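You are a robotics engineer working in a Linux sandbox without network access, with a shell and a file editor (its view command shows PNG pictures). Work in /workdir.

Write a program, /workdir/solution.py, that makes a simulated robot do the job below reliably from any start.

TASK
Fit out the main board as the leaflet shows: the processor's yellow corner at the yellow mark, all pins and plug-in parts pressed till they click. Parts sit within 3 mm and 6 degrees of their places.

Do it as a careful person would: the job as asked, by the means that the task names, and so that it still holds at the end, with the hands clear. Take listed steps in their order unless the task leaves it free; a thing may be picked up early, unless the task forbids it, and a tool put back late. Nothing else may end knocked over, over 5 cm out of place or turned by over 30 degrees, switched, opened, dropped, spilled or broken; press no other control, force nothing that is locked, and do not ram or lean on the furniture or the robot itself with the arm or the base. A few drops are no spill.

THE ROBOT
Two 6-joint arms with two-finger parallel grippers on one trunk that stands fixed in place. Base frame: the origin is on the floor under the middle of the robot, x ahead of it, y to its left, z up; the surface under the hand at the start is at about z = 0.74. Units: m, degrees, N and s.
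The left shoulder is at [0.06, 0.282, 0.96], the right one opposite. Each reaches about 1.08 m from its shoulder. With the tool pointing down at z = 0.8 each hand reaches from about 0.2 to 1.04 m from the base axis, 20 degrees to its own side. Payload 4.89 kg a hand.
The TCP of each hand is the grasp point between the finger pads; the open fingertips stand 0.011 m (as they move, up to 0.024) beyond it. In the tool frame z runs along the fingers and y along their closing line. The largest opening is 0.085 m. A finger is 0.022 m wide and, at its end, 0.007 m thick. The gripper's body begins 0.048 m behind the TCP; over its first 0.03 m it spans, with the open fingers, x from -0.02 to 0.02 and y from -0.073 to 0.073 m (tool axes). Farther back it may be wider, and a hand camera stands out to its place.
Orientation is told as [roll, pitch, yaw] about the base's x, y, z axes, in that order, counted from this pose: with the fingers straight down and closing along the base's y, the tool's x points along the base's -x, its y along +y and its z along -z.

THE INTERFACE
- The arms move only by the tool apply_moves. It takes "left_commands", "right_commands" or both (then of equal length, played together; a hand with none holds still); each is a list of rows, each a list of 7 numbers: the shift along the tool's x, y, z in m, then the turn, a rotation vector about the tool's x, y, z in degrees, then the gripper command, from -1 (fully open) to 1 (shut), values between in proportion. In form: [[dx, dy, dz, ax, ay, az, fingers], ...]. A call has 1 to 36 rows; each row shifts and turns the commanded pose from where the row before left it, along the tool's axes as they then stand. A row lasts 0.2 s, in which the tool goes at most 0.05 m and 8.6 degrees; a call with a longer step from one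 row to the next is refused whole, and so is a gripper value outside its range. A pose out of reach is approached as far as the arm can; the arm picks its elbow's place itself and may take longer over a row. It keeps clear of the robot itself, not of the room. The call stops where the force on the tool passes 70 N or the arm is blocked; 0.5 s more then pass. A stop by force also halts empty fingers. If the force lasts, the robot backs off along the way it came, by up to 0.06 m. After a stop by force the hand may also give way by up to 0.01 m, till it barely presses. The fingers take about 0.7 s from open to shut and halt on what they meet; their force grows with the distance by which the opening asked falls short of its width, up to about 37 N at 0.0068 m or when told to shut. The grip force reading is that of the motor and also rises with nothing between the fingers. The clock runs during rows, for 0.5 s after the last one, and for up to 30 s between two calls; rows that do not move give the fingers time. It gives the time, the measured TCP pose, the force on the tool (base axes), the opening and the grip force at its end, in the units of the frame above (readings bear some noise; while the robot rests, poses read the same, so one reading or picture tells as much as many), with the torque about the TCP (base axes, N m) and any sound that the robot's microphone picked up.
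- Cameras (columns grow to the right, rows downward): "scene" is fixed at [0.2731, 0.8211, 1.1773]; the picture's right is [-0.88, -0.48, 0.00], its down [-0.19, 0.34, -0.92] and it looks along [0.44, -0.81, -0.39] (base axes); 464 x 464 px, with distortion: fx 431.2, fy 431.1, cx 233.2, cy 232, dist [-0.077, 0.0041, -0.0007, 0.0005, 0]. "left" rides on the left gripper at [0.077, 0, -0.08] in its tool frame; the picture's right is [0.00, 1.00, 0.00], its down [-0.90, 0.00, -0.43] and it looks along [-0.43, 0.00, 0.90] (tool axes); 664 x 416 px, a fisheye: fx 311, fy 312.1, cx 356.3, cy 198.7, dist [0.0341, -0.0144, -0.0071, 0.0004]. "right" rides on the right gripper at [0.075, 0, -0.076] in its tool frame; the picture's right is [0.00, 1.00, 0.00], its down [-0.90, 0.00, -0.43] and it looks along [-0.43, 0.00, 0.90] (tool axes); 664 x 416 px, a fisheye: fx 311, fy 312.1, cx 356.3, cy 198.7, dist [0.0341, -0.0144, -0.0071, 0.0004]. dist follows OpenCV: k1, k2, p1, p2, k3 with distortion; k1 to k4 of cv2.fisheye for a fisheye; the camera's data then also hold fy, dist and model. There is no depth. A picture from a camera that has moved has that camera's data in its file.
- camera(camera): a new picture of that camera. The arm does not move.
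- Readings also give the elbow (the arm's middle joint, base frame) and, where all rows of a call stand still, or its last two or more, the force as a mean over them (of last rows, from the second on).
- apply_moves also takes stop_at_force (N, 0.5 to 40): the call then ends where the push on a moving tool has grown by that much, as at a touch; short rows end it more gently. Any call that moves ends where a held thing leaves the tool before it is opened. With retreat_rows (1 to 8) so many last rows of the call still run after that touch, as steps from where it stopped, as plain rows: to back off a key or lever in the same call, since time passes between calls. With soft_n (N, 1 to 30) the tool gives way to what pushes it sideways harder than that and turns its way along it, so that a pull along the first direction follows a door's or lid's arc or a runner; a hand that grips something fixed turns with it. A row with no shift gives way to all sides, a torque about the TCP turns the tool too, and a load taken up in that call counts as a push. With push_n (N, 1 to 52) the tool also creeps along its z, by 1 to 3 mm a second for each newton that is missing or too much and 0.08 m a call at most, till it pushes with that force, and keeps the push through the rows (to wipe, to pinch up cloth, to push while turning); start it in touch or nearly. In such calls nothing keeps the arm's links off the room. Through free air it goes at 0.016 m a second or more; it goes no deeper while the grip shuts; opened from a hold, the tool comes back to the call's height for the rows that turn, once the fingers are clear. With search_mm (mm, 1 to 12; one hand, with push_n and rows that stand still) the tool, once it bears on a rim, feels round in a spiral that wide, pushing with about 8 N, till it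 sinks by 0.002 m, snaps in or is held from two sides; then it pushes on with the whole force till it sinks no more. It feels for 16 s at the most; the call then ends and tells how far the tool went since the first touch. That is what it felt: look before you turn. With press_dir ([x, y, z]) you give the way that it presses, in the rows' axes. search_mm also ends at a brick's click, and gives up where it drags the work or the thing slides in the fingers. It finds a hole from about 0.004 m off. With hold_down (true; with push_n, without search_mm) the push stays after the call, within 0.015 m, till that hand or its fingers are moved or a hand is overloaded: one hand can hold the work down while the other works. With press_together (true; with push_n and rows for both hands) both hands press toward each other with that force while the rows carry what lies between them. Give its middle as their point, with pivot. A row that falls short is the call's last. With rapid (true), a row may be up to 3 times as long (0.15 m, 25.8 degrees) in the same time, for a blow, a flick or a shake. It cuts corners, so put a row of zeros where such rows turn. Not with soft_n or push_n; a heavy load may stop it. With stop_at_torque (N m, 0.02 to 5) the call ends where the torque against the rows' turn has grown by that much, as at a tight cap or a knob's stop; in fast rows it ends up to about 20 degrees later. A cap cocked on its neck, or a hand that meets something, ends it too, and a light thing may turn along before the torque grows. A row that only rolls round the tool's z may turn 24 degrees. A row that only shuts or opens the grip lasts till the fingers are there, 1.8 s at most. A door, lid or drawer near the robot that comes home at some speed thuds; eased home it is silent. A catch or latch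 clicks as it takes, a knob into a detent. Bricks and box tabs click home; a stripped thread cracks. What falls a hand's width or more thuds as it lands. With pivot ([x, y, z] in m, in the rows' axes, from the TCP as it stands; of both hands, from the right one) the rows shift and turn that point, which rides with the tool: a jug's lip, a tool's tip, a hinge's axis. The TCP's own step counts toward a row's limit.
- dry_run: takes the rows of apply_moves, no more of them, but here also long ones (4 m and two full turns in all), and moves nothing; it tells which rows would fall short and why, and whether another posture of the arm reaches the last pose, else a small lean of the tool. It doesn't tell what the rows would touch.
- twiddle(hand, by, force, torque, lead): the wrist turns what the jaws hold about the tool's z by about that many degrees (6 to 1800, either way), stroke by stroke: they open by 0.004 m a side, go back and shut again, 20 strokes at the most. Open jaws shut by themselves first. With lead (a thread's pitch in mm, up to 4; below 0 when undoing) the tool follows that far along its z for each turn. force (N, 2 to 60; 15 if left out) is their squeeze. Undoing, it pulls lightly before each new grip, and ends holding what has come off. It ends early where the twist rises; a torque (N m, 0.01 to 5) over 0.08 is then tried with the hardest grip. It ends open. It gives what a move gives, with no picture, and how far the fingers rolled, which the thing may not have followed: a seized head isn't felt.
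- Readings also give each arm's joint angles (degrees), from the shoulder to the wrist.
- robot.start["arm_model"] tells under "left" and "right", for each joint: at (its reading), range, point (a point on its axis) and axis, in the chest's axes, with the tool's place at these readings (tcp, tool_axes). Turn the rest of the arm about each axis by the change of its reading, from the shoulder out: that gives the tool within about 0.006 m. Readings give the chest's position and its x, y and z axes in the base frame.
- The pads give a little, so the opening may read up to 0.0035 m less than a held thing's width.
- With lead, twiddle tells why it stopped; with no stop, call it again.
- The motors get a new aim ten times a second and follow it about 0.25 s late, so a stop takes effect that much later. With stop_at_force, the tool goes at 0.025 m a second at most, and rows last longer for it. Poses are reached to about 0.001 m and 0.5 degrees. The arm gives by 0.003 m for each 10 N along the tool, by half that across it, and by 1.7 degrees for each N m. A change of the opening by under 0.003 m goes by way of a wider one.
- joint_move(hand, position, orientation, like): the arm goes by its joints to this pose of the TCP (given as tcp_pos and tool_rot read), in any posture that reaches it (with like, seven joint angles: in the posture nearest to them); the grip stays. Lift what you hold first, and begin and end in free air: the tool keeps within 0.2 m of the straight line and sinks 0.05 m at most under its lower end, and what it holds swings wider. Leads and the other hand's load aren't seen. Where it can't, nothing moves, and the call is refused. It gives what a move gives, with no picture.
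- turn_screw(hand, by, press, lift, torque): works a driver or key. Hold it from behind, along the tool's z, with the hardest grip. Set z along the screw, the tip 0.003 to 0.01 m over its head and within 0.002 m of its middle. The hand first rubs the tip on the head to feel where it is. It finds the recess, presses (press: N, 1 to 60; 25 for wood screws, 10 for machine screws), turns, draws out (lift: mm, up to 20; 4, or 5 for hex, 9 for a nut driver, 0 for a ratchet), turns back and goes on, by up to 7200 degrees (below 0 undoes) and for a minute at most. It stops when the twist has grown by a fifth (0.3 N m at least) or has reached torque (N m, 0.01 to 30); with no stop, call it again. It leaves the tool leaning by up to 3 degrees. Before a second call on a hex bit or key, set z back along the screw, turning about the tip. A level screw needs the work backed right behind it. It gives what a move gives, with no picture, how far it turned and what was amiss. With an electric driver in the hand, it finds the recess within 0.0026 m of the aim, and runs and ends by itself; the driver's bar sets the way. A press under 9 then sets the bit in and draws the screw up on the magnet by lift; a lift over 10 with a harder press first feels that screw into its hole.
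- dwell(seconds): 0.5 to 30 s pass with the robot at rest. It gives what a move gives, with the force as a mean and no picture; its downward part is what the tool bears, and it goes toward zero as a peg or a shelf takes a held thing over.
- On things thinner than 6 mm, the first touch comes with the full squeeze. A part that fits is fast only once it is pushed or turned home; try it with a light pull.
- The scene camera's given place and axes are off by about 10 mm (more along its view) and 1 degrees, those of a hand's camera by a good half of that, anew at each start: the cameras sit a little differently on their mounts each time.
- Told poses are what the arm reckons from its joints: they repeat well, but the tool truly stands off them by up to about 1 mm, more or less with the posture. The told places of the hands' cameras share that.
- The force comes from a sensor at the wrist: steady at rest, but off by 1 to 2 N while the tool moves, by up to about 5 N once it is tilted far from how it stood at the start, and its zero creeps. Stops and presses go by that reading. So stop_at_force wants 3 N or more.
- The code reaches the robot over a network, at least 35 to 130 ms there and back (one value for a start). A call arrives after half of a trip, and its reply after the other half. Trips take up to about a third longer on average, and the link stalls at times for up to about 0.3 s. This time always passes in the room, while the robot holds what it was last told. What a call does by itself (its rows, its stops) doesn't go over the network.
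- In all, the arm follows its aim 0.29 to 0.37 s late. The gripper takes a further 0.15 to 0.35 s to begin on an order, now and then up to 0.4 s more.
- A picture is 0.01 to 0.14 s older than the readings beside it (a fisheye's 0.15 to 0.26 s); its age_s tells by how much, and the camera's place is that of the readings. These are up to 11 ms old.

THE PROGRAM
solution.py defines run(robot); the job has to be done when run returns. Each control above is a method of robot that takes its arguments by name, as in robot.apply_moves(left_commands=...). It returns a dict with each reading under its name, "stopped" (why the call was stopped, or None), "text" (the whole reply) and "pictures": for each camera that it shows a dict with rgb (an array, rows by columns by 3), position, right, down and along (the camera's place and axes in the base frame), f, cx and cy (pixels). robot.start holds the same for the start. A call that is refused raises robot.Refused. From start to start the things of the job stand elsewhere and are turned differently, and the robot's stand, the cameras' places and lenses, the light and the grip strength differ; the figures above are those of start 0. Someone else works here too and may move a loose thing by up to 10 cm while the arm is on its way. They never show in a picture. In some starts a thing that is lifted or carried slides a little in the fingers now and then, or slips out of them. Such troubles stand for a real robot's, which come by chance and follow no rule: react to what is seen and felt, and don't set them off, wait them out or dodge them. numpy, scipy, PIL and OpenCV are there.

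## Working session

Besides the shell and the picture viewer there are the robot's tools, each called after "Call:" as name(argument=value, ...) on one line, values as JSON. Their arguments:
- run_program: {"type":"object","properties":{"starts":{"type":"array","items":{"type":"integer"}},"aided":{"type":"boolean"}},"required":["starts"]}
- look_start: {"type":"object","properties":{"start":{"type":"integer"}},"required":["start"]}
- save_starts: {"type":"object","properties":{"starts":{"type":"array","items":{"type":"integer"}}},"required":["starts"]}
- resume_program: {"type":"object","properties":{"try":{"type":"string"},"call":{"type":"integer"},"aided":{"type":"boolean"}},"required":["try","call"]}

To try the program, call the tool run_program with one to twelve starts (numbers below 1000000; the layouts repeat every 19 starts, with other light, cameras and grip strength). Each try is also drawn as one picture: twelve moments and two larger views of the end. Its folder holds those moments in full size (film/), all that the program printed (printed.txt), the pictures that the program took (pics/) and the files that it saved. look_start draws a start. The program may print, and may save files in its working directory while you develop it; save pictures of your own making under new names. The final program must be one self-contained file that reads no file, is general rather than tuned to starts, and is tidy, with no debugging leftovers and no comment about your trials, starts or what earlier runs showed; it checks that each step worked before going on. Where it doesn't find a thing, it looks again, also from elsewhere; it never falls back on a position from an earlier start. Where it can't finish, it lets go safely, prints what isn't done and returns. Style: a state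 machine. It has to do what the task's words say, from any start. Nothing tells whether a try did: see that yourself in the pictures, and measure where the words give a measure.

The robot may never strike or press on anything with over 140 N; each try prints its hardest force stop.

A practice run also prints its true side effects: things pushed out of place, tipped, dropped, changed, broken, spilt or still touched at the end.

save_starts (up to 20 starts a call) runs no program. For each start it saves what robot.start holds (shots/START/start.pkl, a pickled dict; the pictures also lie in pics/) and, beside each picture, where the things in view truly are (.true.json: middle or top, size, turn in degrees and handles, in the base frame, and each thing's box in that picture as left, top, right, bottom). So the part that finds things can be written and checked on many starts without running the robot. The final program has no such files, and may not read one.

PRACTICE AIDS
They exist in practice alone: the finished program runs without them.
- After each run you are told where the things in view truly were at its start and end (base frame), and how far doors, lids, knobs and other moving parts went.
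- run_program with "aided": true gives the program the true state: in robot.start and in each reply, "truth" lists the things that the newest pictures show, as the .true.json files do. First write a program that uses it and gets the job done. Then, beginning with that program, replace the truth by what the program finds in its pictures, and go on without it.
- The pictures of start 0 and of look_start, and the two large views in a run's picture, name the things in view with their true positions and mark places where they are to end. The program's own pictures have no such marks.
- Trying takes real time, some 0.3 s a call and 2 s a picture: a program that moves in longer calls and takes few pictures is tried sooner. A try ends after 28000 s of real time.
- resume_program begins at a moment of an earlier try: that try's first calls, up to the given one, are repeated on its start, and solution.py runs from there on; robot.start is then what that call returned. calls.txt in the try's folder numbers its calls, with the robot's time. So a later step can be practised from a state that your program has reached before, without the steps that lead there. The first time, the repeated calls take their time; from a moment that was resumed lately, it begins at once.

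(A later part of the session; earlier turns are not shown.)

View /workdir/v/m.png

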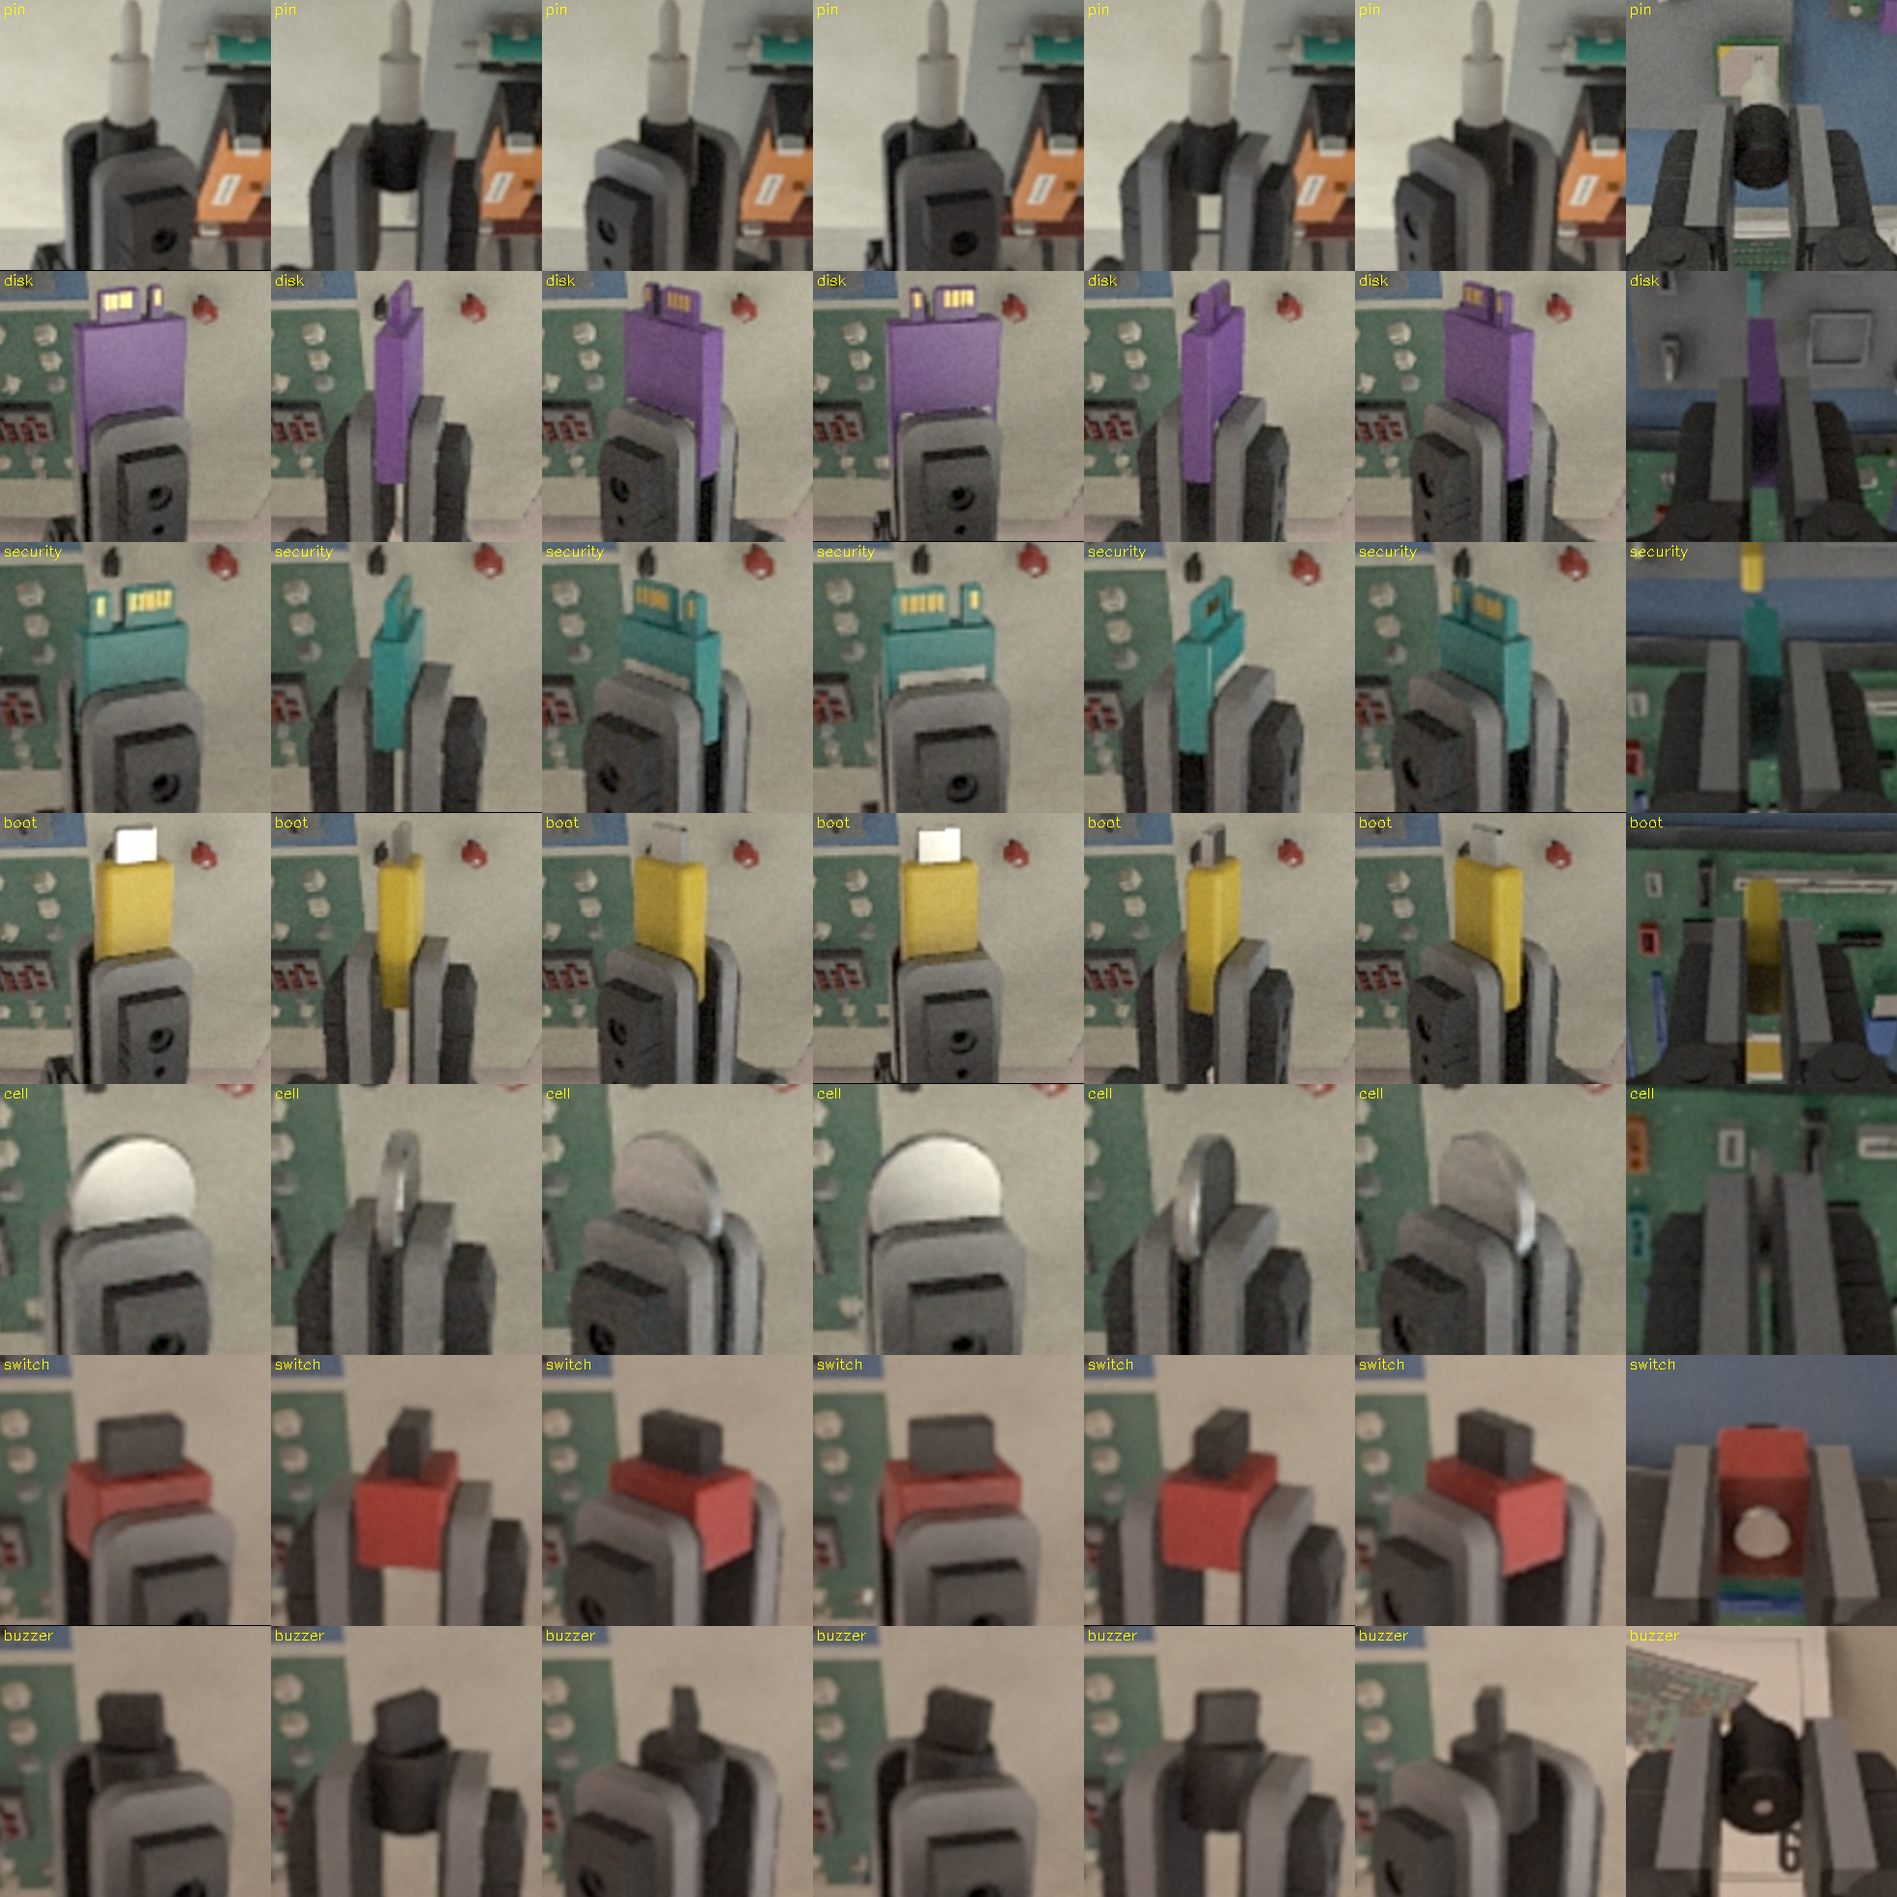

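View /workdir/v/m2.png

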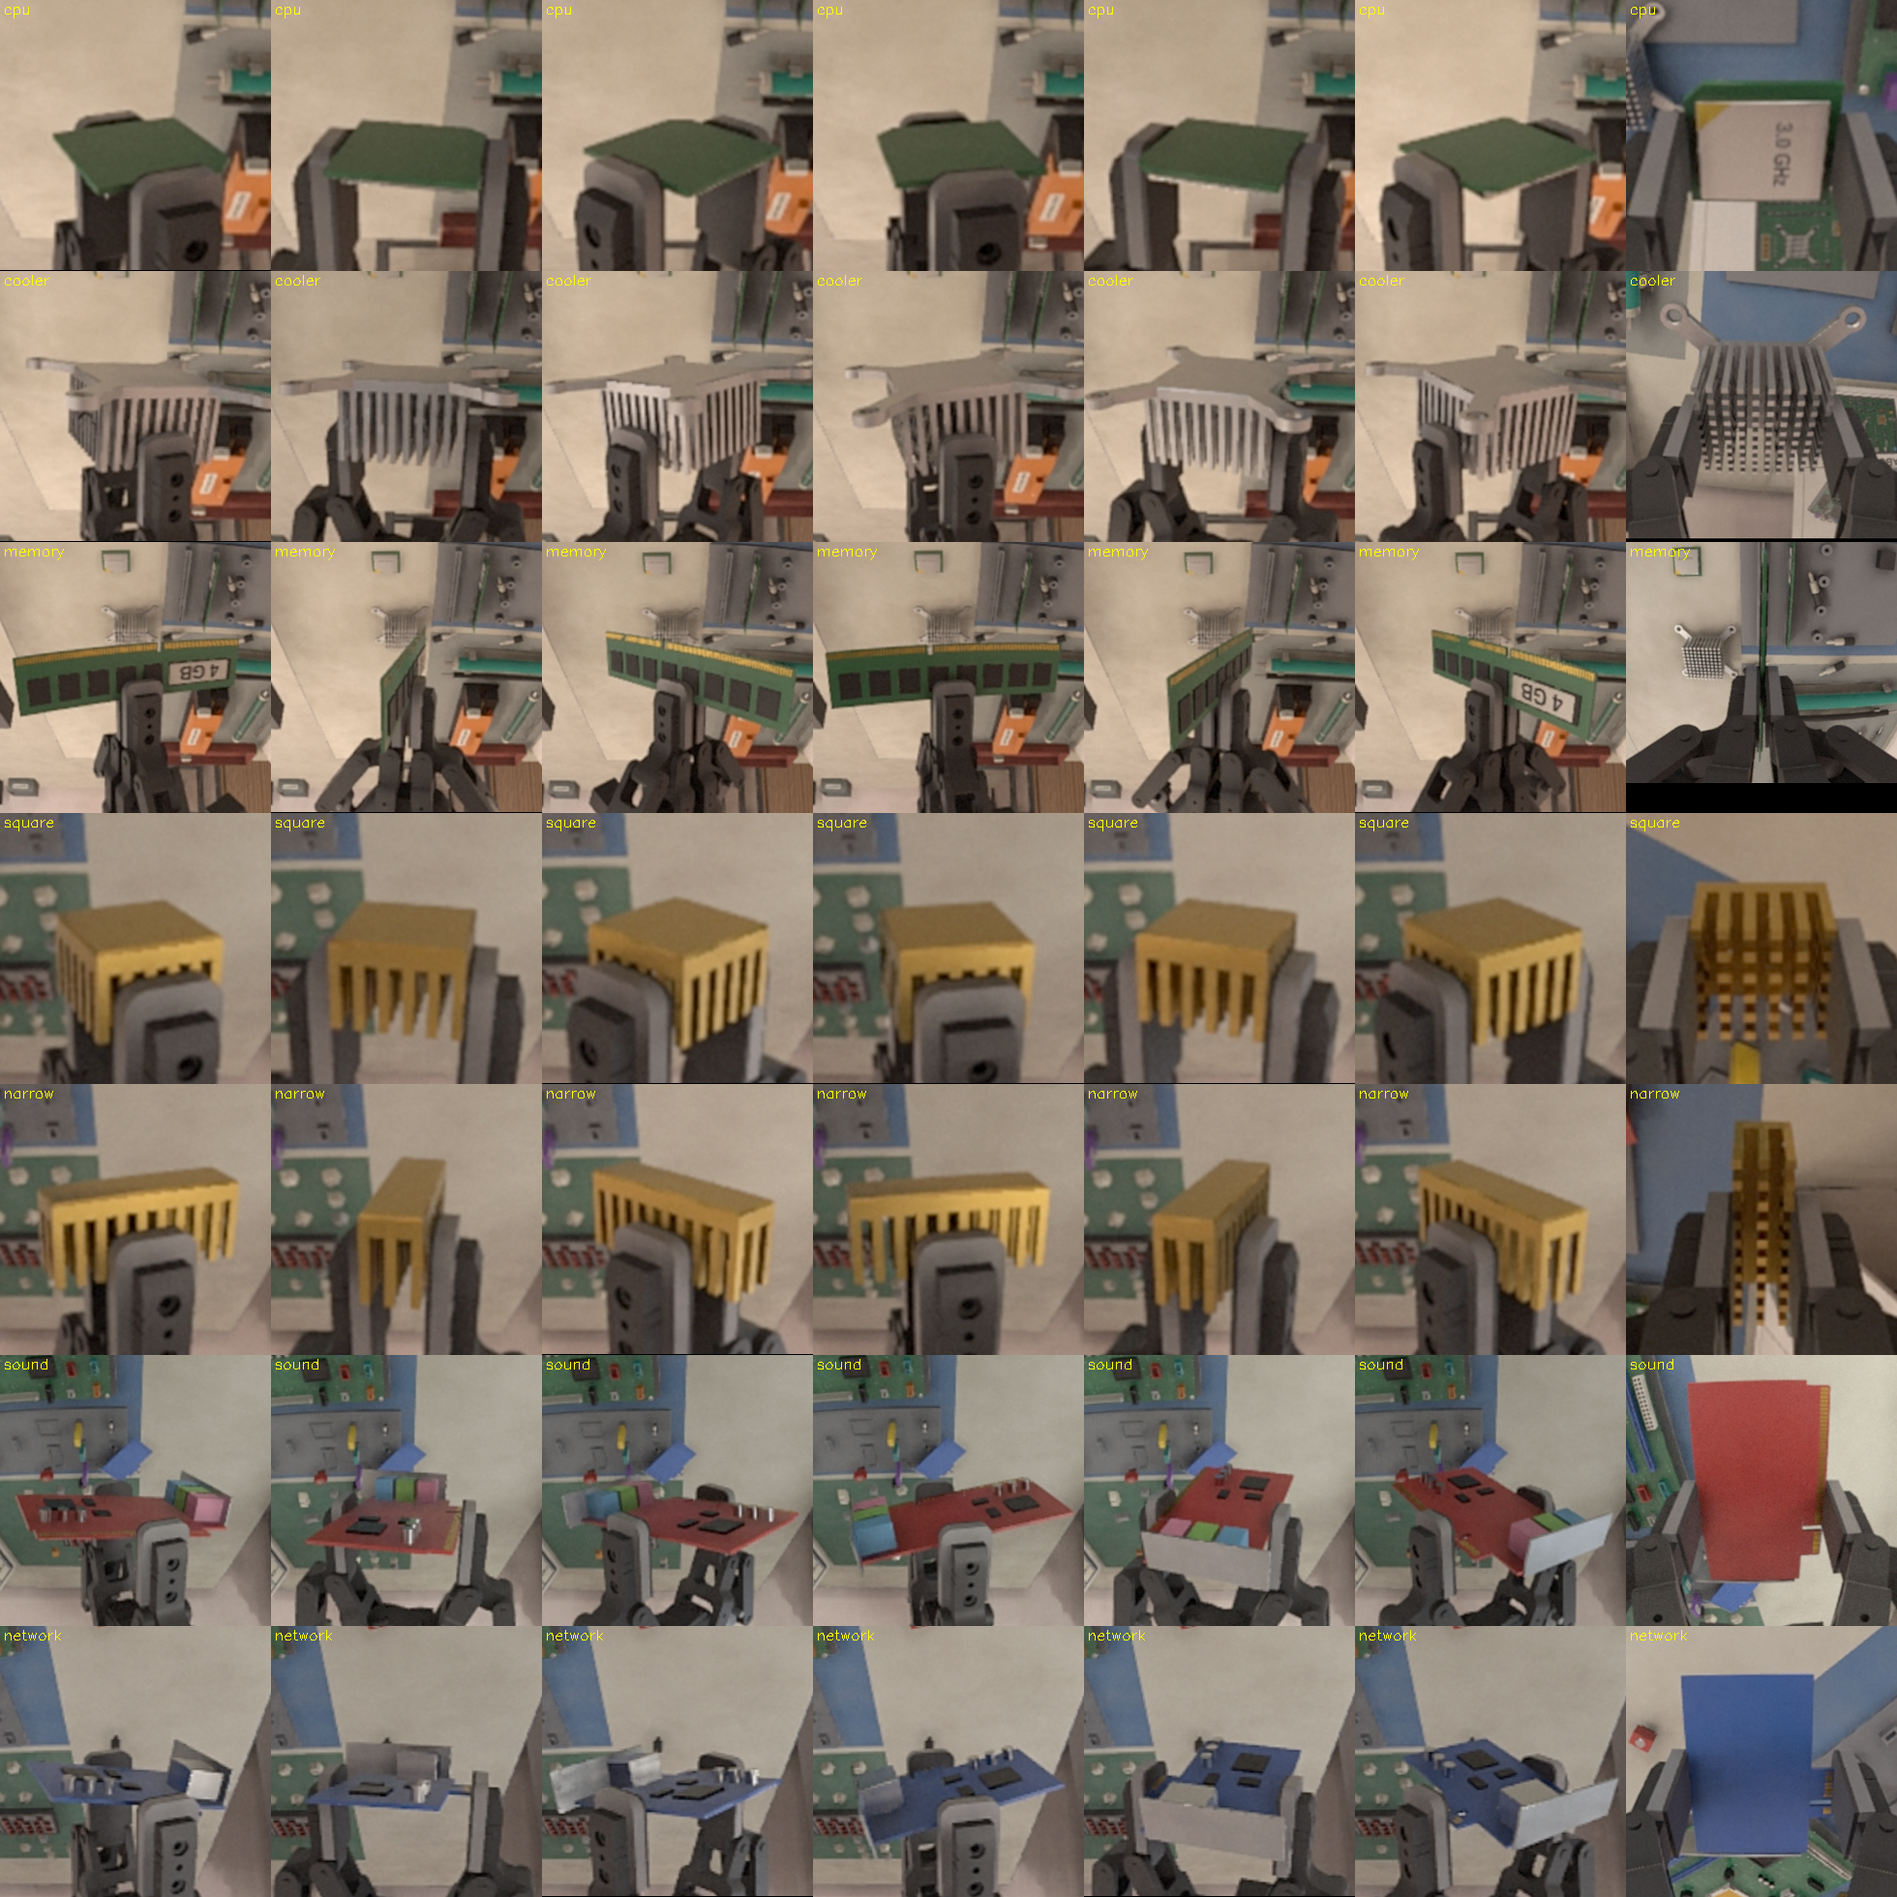

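```bash
cd /workdir && ls && ls src dev exp runs v | head -150 && wc -l src/*.py dev/*.py exp/*.py
```

```text
dev
exp
pics
runs
shots
solution.py
src
start0
v
dev:
ba.py
base.py
build.py
io_.py
lib.py
mounts.pkl
ortho.py
truth.py

exp:
show.py
survey.py

runs:
002_start1
003_start0
004_start0
005_start6
005_start9
006_start6
007_start0
007_start1
007_start2
007_start3
007_start4
007_start5
007_start6
007_start7
007_start8
007_start9
008_start10
008_start11
008_start12
008_start13
008_start14
008_start15
008_start16
008_start17
008_start18
009_start1
009_start18
009_start4
009_start5

src:
a_geometry.py
b_things.py
c_vision.py
e_arms.py

v:
l0.png
l1.png
l2.png
l3.png
m.png
m2.png
m3.png
m4.png
mont.py
o.png
o0.png
s0_left.png
s0_right.png
s0_scene.png
  274 src/a_geometry.py
   83 src/b_things.py
  247 src/c_vision.py
  113 src/e_arms.py
   83 dev/ba.py
   55 dev/base.py
    7 dev/build.py
   11 dev/io_.py
  121 dev/lib.py
   23 dev/ortho.py
    7 dev/truth.py
   45 exp/show.py
   26 exp/survey.py
 1095 total
```

```bash
cd /workdir && cat src/a_geometry.py src/b_things.py
```

```text
"""Fits out the main board as the leaflet shows.

Lengths are in metres, except in the descriptions of shapes, which are in millimetres.
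A pose is a 4 x 4 matrix.
"""
import copy
import functools
import itertools
import re

import cv2
import numpy as np
from scipy.spatial.transform import Rotation

MM = 0.001
TABLE_Z = 0.74
X, Y, Z = np.eye(3)


# ---------------------------------------------------------------- poses

def unit(v):
    v = np.asarray(v, float)
    return v / (np.linalg.norm(v, axis=-1, keepdims=True) + 1e-12)


def pose(place=(0, 0, 0), axes=np.eye(3)):
    T = np.eye(4)
    T[:3, :3], T[:3, 3] = axes, place
    return T


def shift(x=0.0, y=0.0, z=0.0):
    """A pure shift, given in millimetres."""
    return pose(np.array([x, y, z]) * MM)


def turn(axis, degrees):
    return pose(axes=Rotation.from_rotvec(unit(axis) * np.radians(degrees)).as_matrix())


def frame(place, z, y):
    """The pose with this z axis whose y axis is as near to y as can be."""
    z = unit(z)
    x = unit(np.cross(y, z))
    return pose(place, np.column_stack([x, np.cross(z, x), z]))


def inverse(T):
    return pose(-T[:3, :3].T @ T[:3, 3], T[:3, :3].T)


def apply(T, points):
    return np.asarray(points) @ T[:3, :3].T + T[:3, 3]


def twisted(T, twist, centre):
    """T shifted by twist[:3] and turned by the rotation vector twist[3:] about centre."""
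    R = Rotation.from_rotvec(twist[3:]).as_matrix()
    return pose(R @ (T[:3, 3] - centre) + centre + twist[:3], R @ T[:3, :3])


def rotation_vector(R):
    return Rotation.from_matrix(R[:3, :3]).as_rotvec()


def angle_between(A, B):
    return np.degrees(np.arccos(np.clip((np.sum(A[:3, :3] * B[:3, :3]) - 1) / 2, -1, 1)))


def distance_between(A, B):
    return np.linalg.norm(A[:3, 3] - B[:3, 3])


def blend(A, B, share):
    twist = np.r_[B[:3, 3] - A[:3, 3], rotation_vector(B @ inverse(A))]
    return twisted(A, twist * share, A[:3, 3])


def lifted(T, height):
    return pose(height * Z) @ T


def heading(v):
    return np.degrees(np.arctan2(v[1], v[0]))


DOWN = turn(Y, 180)


# ---------------------------------------------------------------- shapes

PRISM_AXES = {"z": np.eye(3), "x": np.eye(3)[:, [1, 2, 0]], "y": np.eye(3)[:, [0, 2, 1]]}
MOST_SIDES = 12


class Solid:
    """A convex prism: an outline in the two other coordinates, drawn out along one axis."""

    def __init__(self, outline, span, colour, axis="z", radius=0.0, sharp=True):
        outline = np.asarray(outline, float) * MM
        following = np.roll(outline, -1, 0)
        if np.sum(outline[:, 0] * following[:, 1] - outline[:, 1] * following[:, 0]) < 0:
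            outline = outline[::-1]
        self.outline, self.span = outline, np.sort(np.array(span, float)) * MM
        self.colour, self.radius, self.sharp = colour, radius * MM, sharp
        self.place = pose(axes=PRISM_AXES[axis])

    def moved(self, T):
        other = copy.copy(self)
        other.place = T @ self.place
        return other

    def sides(self):
        start = self.outline
        run = np.roll(start, -1, 0) - start
        return start, run, unit(np.column_stack([run[:, 1], -run[:, 0], np.zeros(len(run))]))

    def corners(self):
        return apply(self.place, np.vstack([np.column_stack([self.outline, np.full(len(self.outline), z)])
                                            for z in self.span]))

    def planes(self):
        """Rows (normal, offset): a point is inside where normal . point <= offset for all."""
        start, _, out = self.sides()
        normals = np.vstack([Z, -Z, out]) @ self.place[:3, :3].T
        offsets = np.r_[self.span[1], -self.span[0], np.sum(out[:, :2] * start, 1)] + normals @ self.place[:3, 3]
        return np.column_stack([normals, offsets])[np.minimum(np.arange(MOST_SIDES + 2), len(offsets) - 1)]

    def rim(self, step):
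        """Points round the outline, with the directions along it and out of it."""
        if self.radius:
            count = max(8, int(2 * np.pi * self.radius / step))
            a = np.arange(count) * 2 * np.pi / count
            out = np.column_stack([np.cos(a), np.sin(a), 0 * a])
            return np.r_[self.outline.mean(0), 0] + out * self.radius, np.cross(Z, out), out
        start, run, out = self.sides()
        counts = np.maximum(1, np.round(np.linalg.norm(run, axis=1) / step)).astype(int)
        side = np.repeat(np.arange(len(run)), counts)
        share = np.concatenate([(np.arange(n) + 0.5) / n for n in counts])
        points = np.column_stack([start[side] + run[side] * share[:, None], 0 * share])
        return points, np.cross(Z, out[side]), out[side]

    def levels(self, step):
        count = int(round(np.ptp(self.span) / step))
        return self.span[0] + (np.arange(count) + 0.5) / max(count, 1) * np.ptp(self.span)

    def edges(self, step):
        """Rows (point, direction, normal of one face, normal of the other) along the sharp edges."""
        points, along, out = self.rim(step)
        rows = [np.stack([points + z * Z, along, out, 0 * out + cap], 1) for z, cap in zip(self.span, (-Z, Z))]
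        if not self.radius:
            start, _, out = self.sides()
            corner = np.column_stack([start, np.zeros(len(start))])
            rows += [np.stack([corner + z * Z, 0 * out + Z, out, np.roll(out, 1, 0)], 1) for z in self.levels(step)]
        rows = np.concatenate(rows) @ self.place[:3, :3].T
        rows[:, 0] += self.place[:3, 3]
        return rows

    def contour(self, eye, step):
        """Points and directions along the two lines that bound a cylinder as seen from eye."""
        middle = self.outline.mean(0)
        towards = apply(inverse(self.place), eye)[:2] - middle
        spread = np.arccos(min(1.0, self.radius / (np.linalg.norm(towards) + 1e-9)))
        angles = np.arctan2(towards[1], towards[0]) + np.array([-spread, spread])
        points = np.array([np.r_[middle + self.radius * np.array([np.cos(a), np.sin(a)]), z]
                           for a in angles for z in self.levels(step)]).reshape(-1, 3)
        return apply(self.place, points), np.tile(self.place[:3, 2], (len(points), 1))

    def skin(self, step):
        """Points spread over the surface, and their normals."""
        rim, _, out = self.rim(step)
        heights = self.levels(step)
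        points, normals = [rim + z * Z for z in heights], [out] * len(heights)
        low, size = self.outline.min(0), np.ptp(self.outline, axis=0)
        counts = np.maximum(1, np.round(size / step)).astype(int)
        grid = low + (np.indices(counts).reshape(2, -1).T + 0.5) / counts * size
        start, _, side = self.sides()
        grid = grid[np.all(grid @ side[:, :2].T <= np.sum(side[:, :2] * start, 1), axis=1)]
        for z, cap in zip(self.span, (-Z, Z)):
            points.append(np.column_stack([grid, np.full(len(grid), z)]))
            normals.append(np.tile(cap, (len(grid), 1)))
        return apply(self.place, np.vstack(points)), np.vstack(normals) @ self.place[:3, :3].T


def block(x, y, z, colour, sharp=True):
    """A box from its three ranges; a single number stands for a width centred on zero."""
    x, y, z = [(-r / 2, r / 2) if np.isscalar(r) else r for r in (x, y, z)]
    return Solid([(x[0], y[0]), (x[1], y[0]), (x[1], y[1]), (x[0], y[1])], z, colour, sharp=sharp)


def rod(centre, diameter, span, colour, axis="z", sharp=True):
    a = np.arange(MOST_SIDES) * 2 * np.pi / MOST_SIDES
    outline = np.array(centre) + np.column_stack([np.cos(a), np.sin(a)]) * diameter / 2
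    return Solid(outline, span, colour, axis, diameter / 2, sharp)


def link(a, b, radius, span, colour, axis="z", sharp=False):
    """A flat bar with rounded ends about the points a and b."""
    angles = np.radians(heading(np.subtract(b, a)) + np.linspace(-90, 90, 5))
    arc = np.column_stack([np.cos(angles), np.sin(angles)]) * radius
    return Solid(np.vstack([b + arc, a - arc]), span, colour, axis, sharp=sharp)


def placed(solids, x=0.0, y=0.0, z=0.0, yaw=0.0):
    return [s.moved(shift(x, y, z) @ turn(Z, yaw)) for s in solids]


class Shape:
    """A union of convex solids that can be drawn, matched to pictures and kept clear of."""

    def __init__(self, solids, step=2.0):
        self.solids, self.step = solids, step * MM
        self.planes = np.array([s.planes() for s in solids])
        corners = [s.corners() for s in solids]
        self.corners = np.vstack(corners)
        self.middles = np.array([c.mean(0) for c in corners])
        self.radii = np.array([np.linalg.norm(c - m, axis=1).max() for c, m in zip(corners, self.middles)])
        self.middle = (self.corners.min(0) + self.corners.max(0)) / 2
        self.radius = np.linalg.norm(self.corners - self.middle, axis=1).max()
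        self.colours = np.array([PALETTE[s.colour] for s in solids], float)

    def edges(self):
        rows = np.concatenate([s.edges(self.step) for s in self.solids if s.sharp] + [np.zeros((0, 4, 3))])
        return rows[self.clearance(rows[:, 0]) > -0.1 * MM]

    def skin(self):
        """Points on the outside, their normals and the solids that they belong to."""
        samples = [s.skin(self.step * 1.25) for s in self.solids]
        points, normals = [np.vstack(column) for column in zip(*samples)]
        owner = np.repeat(np.arange(len(samples)), [len(p) for p, _ in samples])
        outside = self.clearance(points + normals * 0.2 * MM) > 0
        return points[outside], normals[outside], owner[outside]

    def cloud(self):
        """Points that fence the shape in."""
        points = np.vstack([self.corners, self.skin[0]] + [s.edges(self.step * 1.25)[:, 0] for s in self.solids])
        return points[np.unique(np.round(points / self.step), axis=0, return_index=True)[1]]

    def clearance(self, points, reach=0.02):
        """How far each point is outside, up to reach; below zero it is inside."""
        result = np.full(len(points), reach)
        for planes, middle, radius in zip(self.planes, self.middles, self.radii):
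            near = np.nonzero(np.sum((points - middle) ** 2, 1) < (radius + reach) ** 2)[0]
            if len(near):
                result[near] = np.minimum(result[near], (points[near] @ planes[:, :3].T - planes[:, 3]).max(1))
        return result

    def cast(self, eye, rays):
        """For each ray from eye: how far it goes, the solid that it hits (or -1) and the normal there."""
        to_middle = self.middles - eye
        ahead = rays @ to_middle.T
        ray, solid = np.nonzero(np.sum(to_middle ** 2, 1) - np.maximum(ahead, 0) ** 2 < self.radii ** 2)
        gap = (self.planes[..., 3] - self.planes[..., :3] @ eye)[solid]
        rate = np.einsum("pfk,pk->pf", self.planes[solid, :, :3], rays[ray])
        crossing = gap / np.where(np.abs(rate) < 1e-9, 1e-9, rate)
        entering = np.where(rate <= -1e-9, crossing, -np.inf)
        enter, leave = entering.max(1), np.where(rate > -1e-9, crossing, np.inf).min(1)
        hits = np.nonzero((enter < leave) & (enter > 0))[0]
        hits = hits[np.argsort(-enter[hits])]
        depth, owner, normal = np.full(len(rays), np.inf), np.full(len(rays), -1), np.zeros((len(rays), 3))
        depth[ray[hits]], owner[ray[hits]] = enter[hits], solid[hits]
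        normal[ray[hits]] = self.planes[solid[hits], entering[hits].argmax(1), :3]
        return depth, owner, normal

    def outline_from(self, eye):
        """Points and directions along all edges that face eye."""
        point, along, one, other = self.edges.transpose(1, 0, 2)
        facing = (np.sum((eye - point) * one, 1) > 0) | (np.sum((eye - point) * other, 1) > 0)
        rows = [(point[facing], along[facing])] + [s.contour(eye, self.step) for s in self.solids if s.radius and s.sharp]
        return [np.vstack(column) for column in zip(*rows)]


# ---------------------------------------------------------------- what the things look like

PALETTE = {
    "black": (40, 38, 40), "dark": (12, 12, 12), "white": (205, 200, 195), "silver": (150, 145, 145),
    "grey": (105, 108, 118), "frame": (70, 70, 76), "green": (45, 100, 65), "blue": (50, 70, 145),
    "gold": (165, 120, 35), "yellow": (205, 170, 45), "red": (170, 50, 50), "orange": (190, 105, 40),
    "teal": (45, 130, 130), "purple": (105, 55, 145), "pad": (100, 100, 104), "rubber": (45, 42, 42),
}
PAINT = 0.05


def finger_reach(opening):
    """How far the fingertips stand beyond the TCP."""
    return (np.sqrt(57.5 ** 2 - (opening / MM / 2 - 5.7) ** 2) - 33.0) * MM


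@functools.lru_cache(maxsize=64)
def hand_shape(opening):
    """The gripper with its camera and wrist, in the tool frame."""
    half, tip = opening / MM / 2, finger_reach(opening) / MM
    root, knuckle = np.array([13.2, -77.5]), np.array([half + 7.5, tip - 44.5])
    swing = np.radians(heading(knuckle - root) - 49.94 - 6.7)
    crank = np.array([30.6, -83.5])
    crank_end, heel = crank + 31.7 * np.array([np.cos(swing), np.sin(swing)]), knuckle + (18, -6.5)

    def pad(near, far, colour):
        outline = [(-11, tip - 37.4), (11, tip - 37.4), (11, tip - 3.9), (9.9, tip - 1.2), (7.2, tip - 0.1),
                   (-7.2, tip - 0.1), (-9.9, tip - 1.2), (-11, tip - 3.9)]
        return Solid(outline, (half + near, half + far), colour, "y")

    finger = [pad(-0.1, 1.2, "rubber"), pad(1.2, 6.3, "pad"),
              block(15, (half + 6.3, half + 13.8), (tip - 45, tip - 6.3), "black", False),
              link(root, knuckle, 6.5, (-17.7, 17.7), "black", "x"),
              link(root, root + (knuckle - root) * 0.58, 6.8, (-19.7, 19.7), "black", "x"),
              link(crank_end, heel, 6.5, (-13.7, 13.7), "black", "x"),
              link(knuckle, heel, 6.5, (-7.5, 7.5), "black", "x"),
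              link(crank, crank_end, 8.5, (-7, 7), "black", "x")]
    palm = [(-19, -48), (19, -48), (43, -80), (38, -102), (-38, -102), (-43, -80)]
    body = [Solid(palm, (-14.7, 14.7), "black", "x", sharp=False),
            rod((0, 0), 80, (-290, -101), "black", sharp=False),
            block((-57, -29), 42, (-122, -82), "black", False)]
    camera = [block(28, 28, (-27, -1), "black", False).moved(shift(77, 0, -81) @ turn(Y, -25.5)),
              link((35, -128), (85, -100), 7, (-7, 7), "black", "y")]
    return Shape(finger + placed(finger, yaw=180) + body + camera)


def socket(length, width, top, colour, hole):
    return [block(length, width, (0, top), colour), block(*hole, (top, top + PAINT), "dark", False)]


def board_shape():
    """The bare board; z counts from the top of its sheet."""
    solids = [block(244, 206, (-19.6, -13), "frame", False), block((-115.5, 113.5), 191, (-1.6, 0), "green")]
    solids += [rod((x, y), 5.3, (0, 2), "silver") for x in (-111, 109) for y in (-91, 91)]
    capacitors = [(11 + 9.5 * i, 68) for i in range(6)] + [(81, 2 + 9 * i) for i in range(5)] \
        + [(-26, 10 + 10 * i) for i in range(3)]
    for centre in capacitors:
        solids += [rod(centre, 6, (0, 7.2), "black", sharp=False), rod(centre, 5.4, (7.2, 7.2 + PAINT), "silver")]
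    for x, top, colour in (((-31, -15), 16, "silver"), ((-7, 24), 13, "blue"), ((33, 49), 16, "silver"),
                           ((57, 75), 18, "silver"), ((83, 97), 14, "purple")):
        solids += [block(x, (79, 97), (0, top), colour)]
    solids += placed([block(52, 9, (0, 8), "white")], 37, -89.7)
    solids += placed([block(44.5, 44.5, (0, 5), "white"), block(32, 32, (5, 5 + PAINT), "gold")], 35, 20)
    solids += [rod((35 + x, 20 + y), 12, (0, 9.5), "black") for x in (-37.5, 37.5) for y in (-37.5, 37.5)]
    solids += placed([block(18.6, 54.8, (0, 4.6), "black")], 100, 22)
    solids += placed([block(32.8, 32.8, (0, 4.6), "black")], -57, -17)
    solids += placed(socket(15.2, 9.1, 8.2, "white", (10, 4.5)), -27, 58)
    solids += placed(socket(18.2, 10.5, 8.2, "red", (13, 6)), -61, -52)
    solids += placed(socket(24.8, 8, 10.3, "black", (20, 3)), -99, -20)
    solids += placed(socket(13.8, 7.5, 7.6, "silver", (9, 3)), -99, -47)
    solids += placed(socket(19.3, 7.5, 7.1, "orange", (14, 2.5)), -97, -79)
    solids += placed(socket(21.2, 7.5, 7.1, "teal", (15, 2.5)), -59, -79)
    for y in (-50, -74):
        solids += placed(socket(138.4, 6.6, 6, "blue", (133, 2)), 35, y)
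    solids += placed(socket(85.2, 6.7, 9.3, "white", (81, 2)), -102, 38, yaw=90)
    solids += placed(socket(26, 6.3, 8.8, "black", (21, 2)), -64, 66, yaw=90)
    return Shape(solids, 3.0)


BOARD = board_shape()
BOARD_Z = TABLE_Z + 19.6 * MM
```

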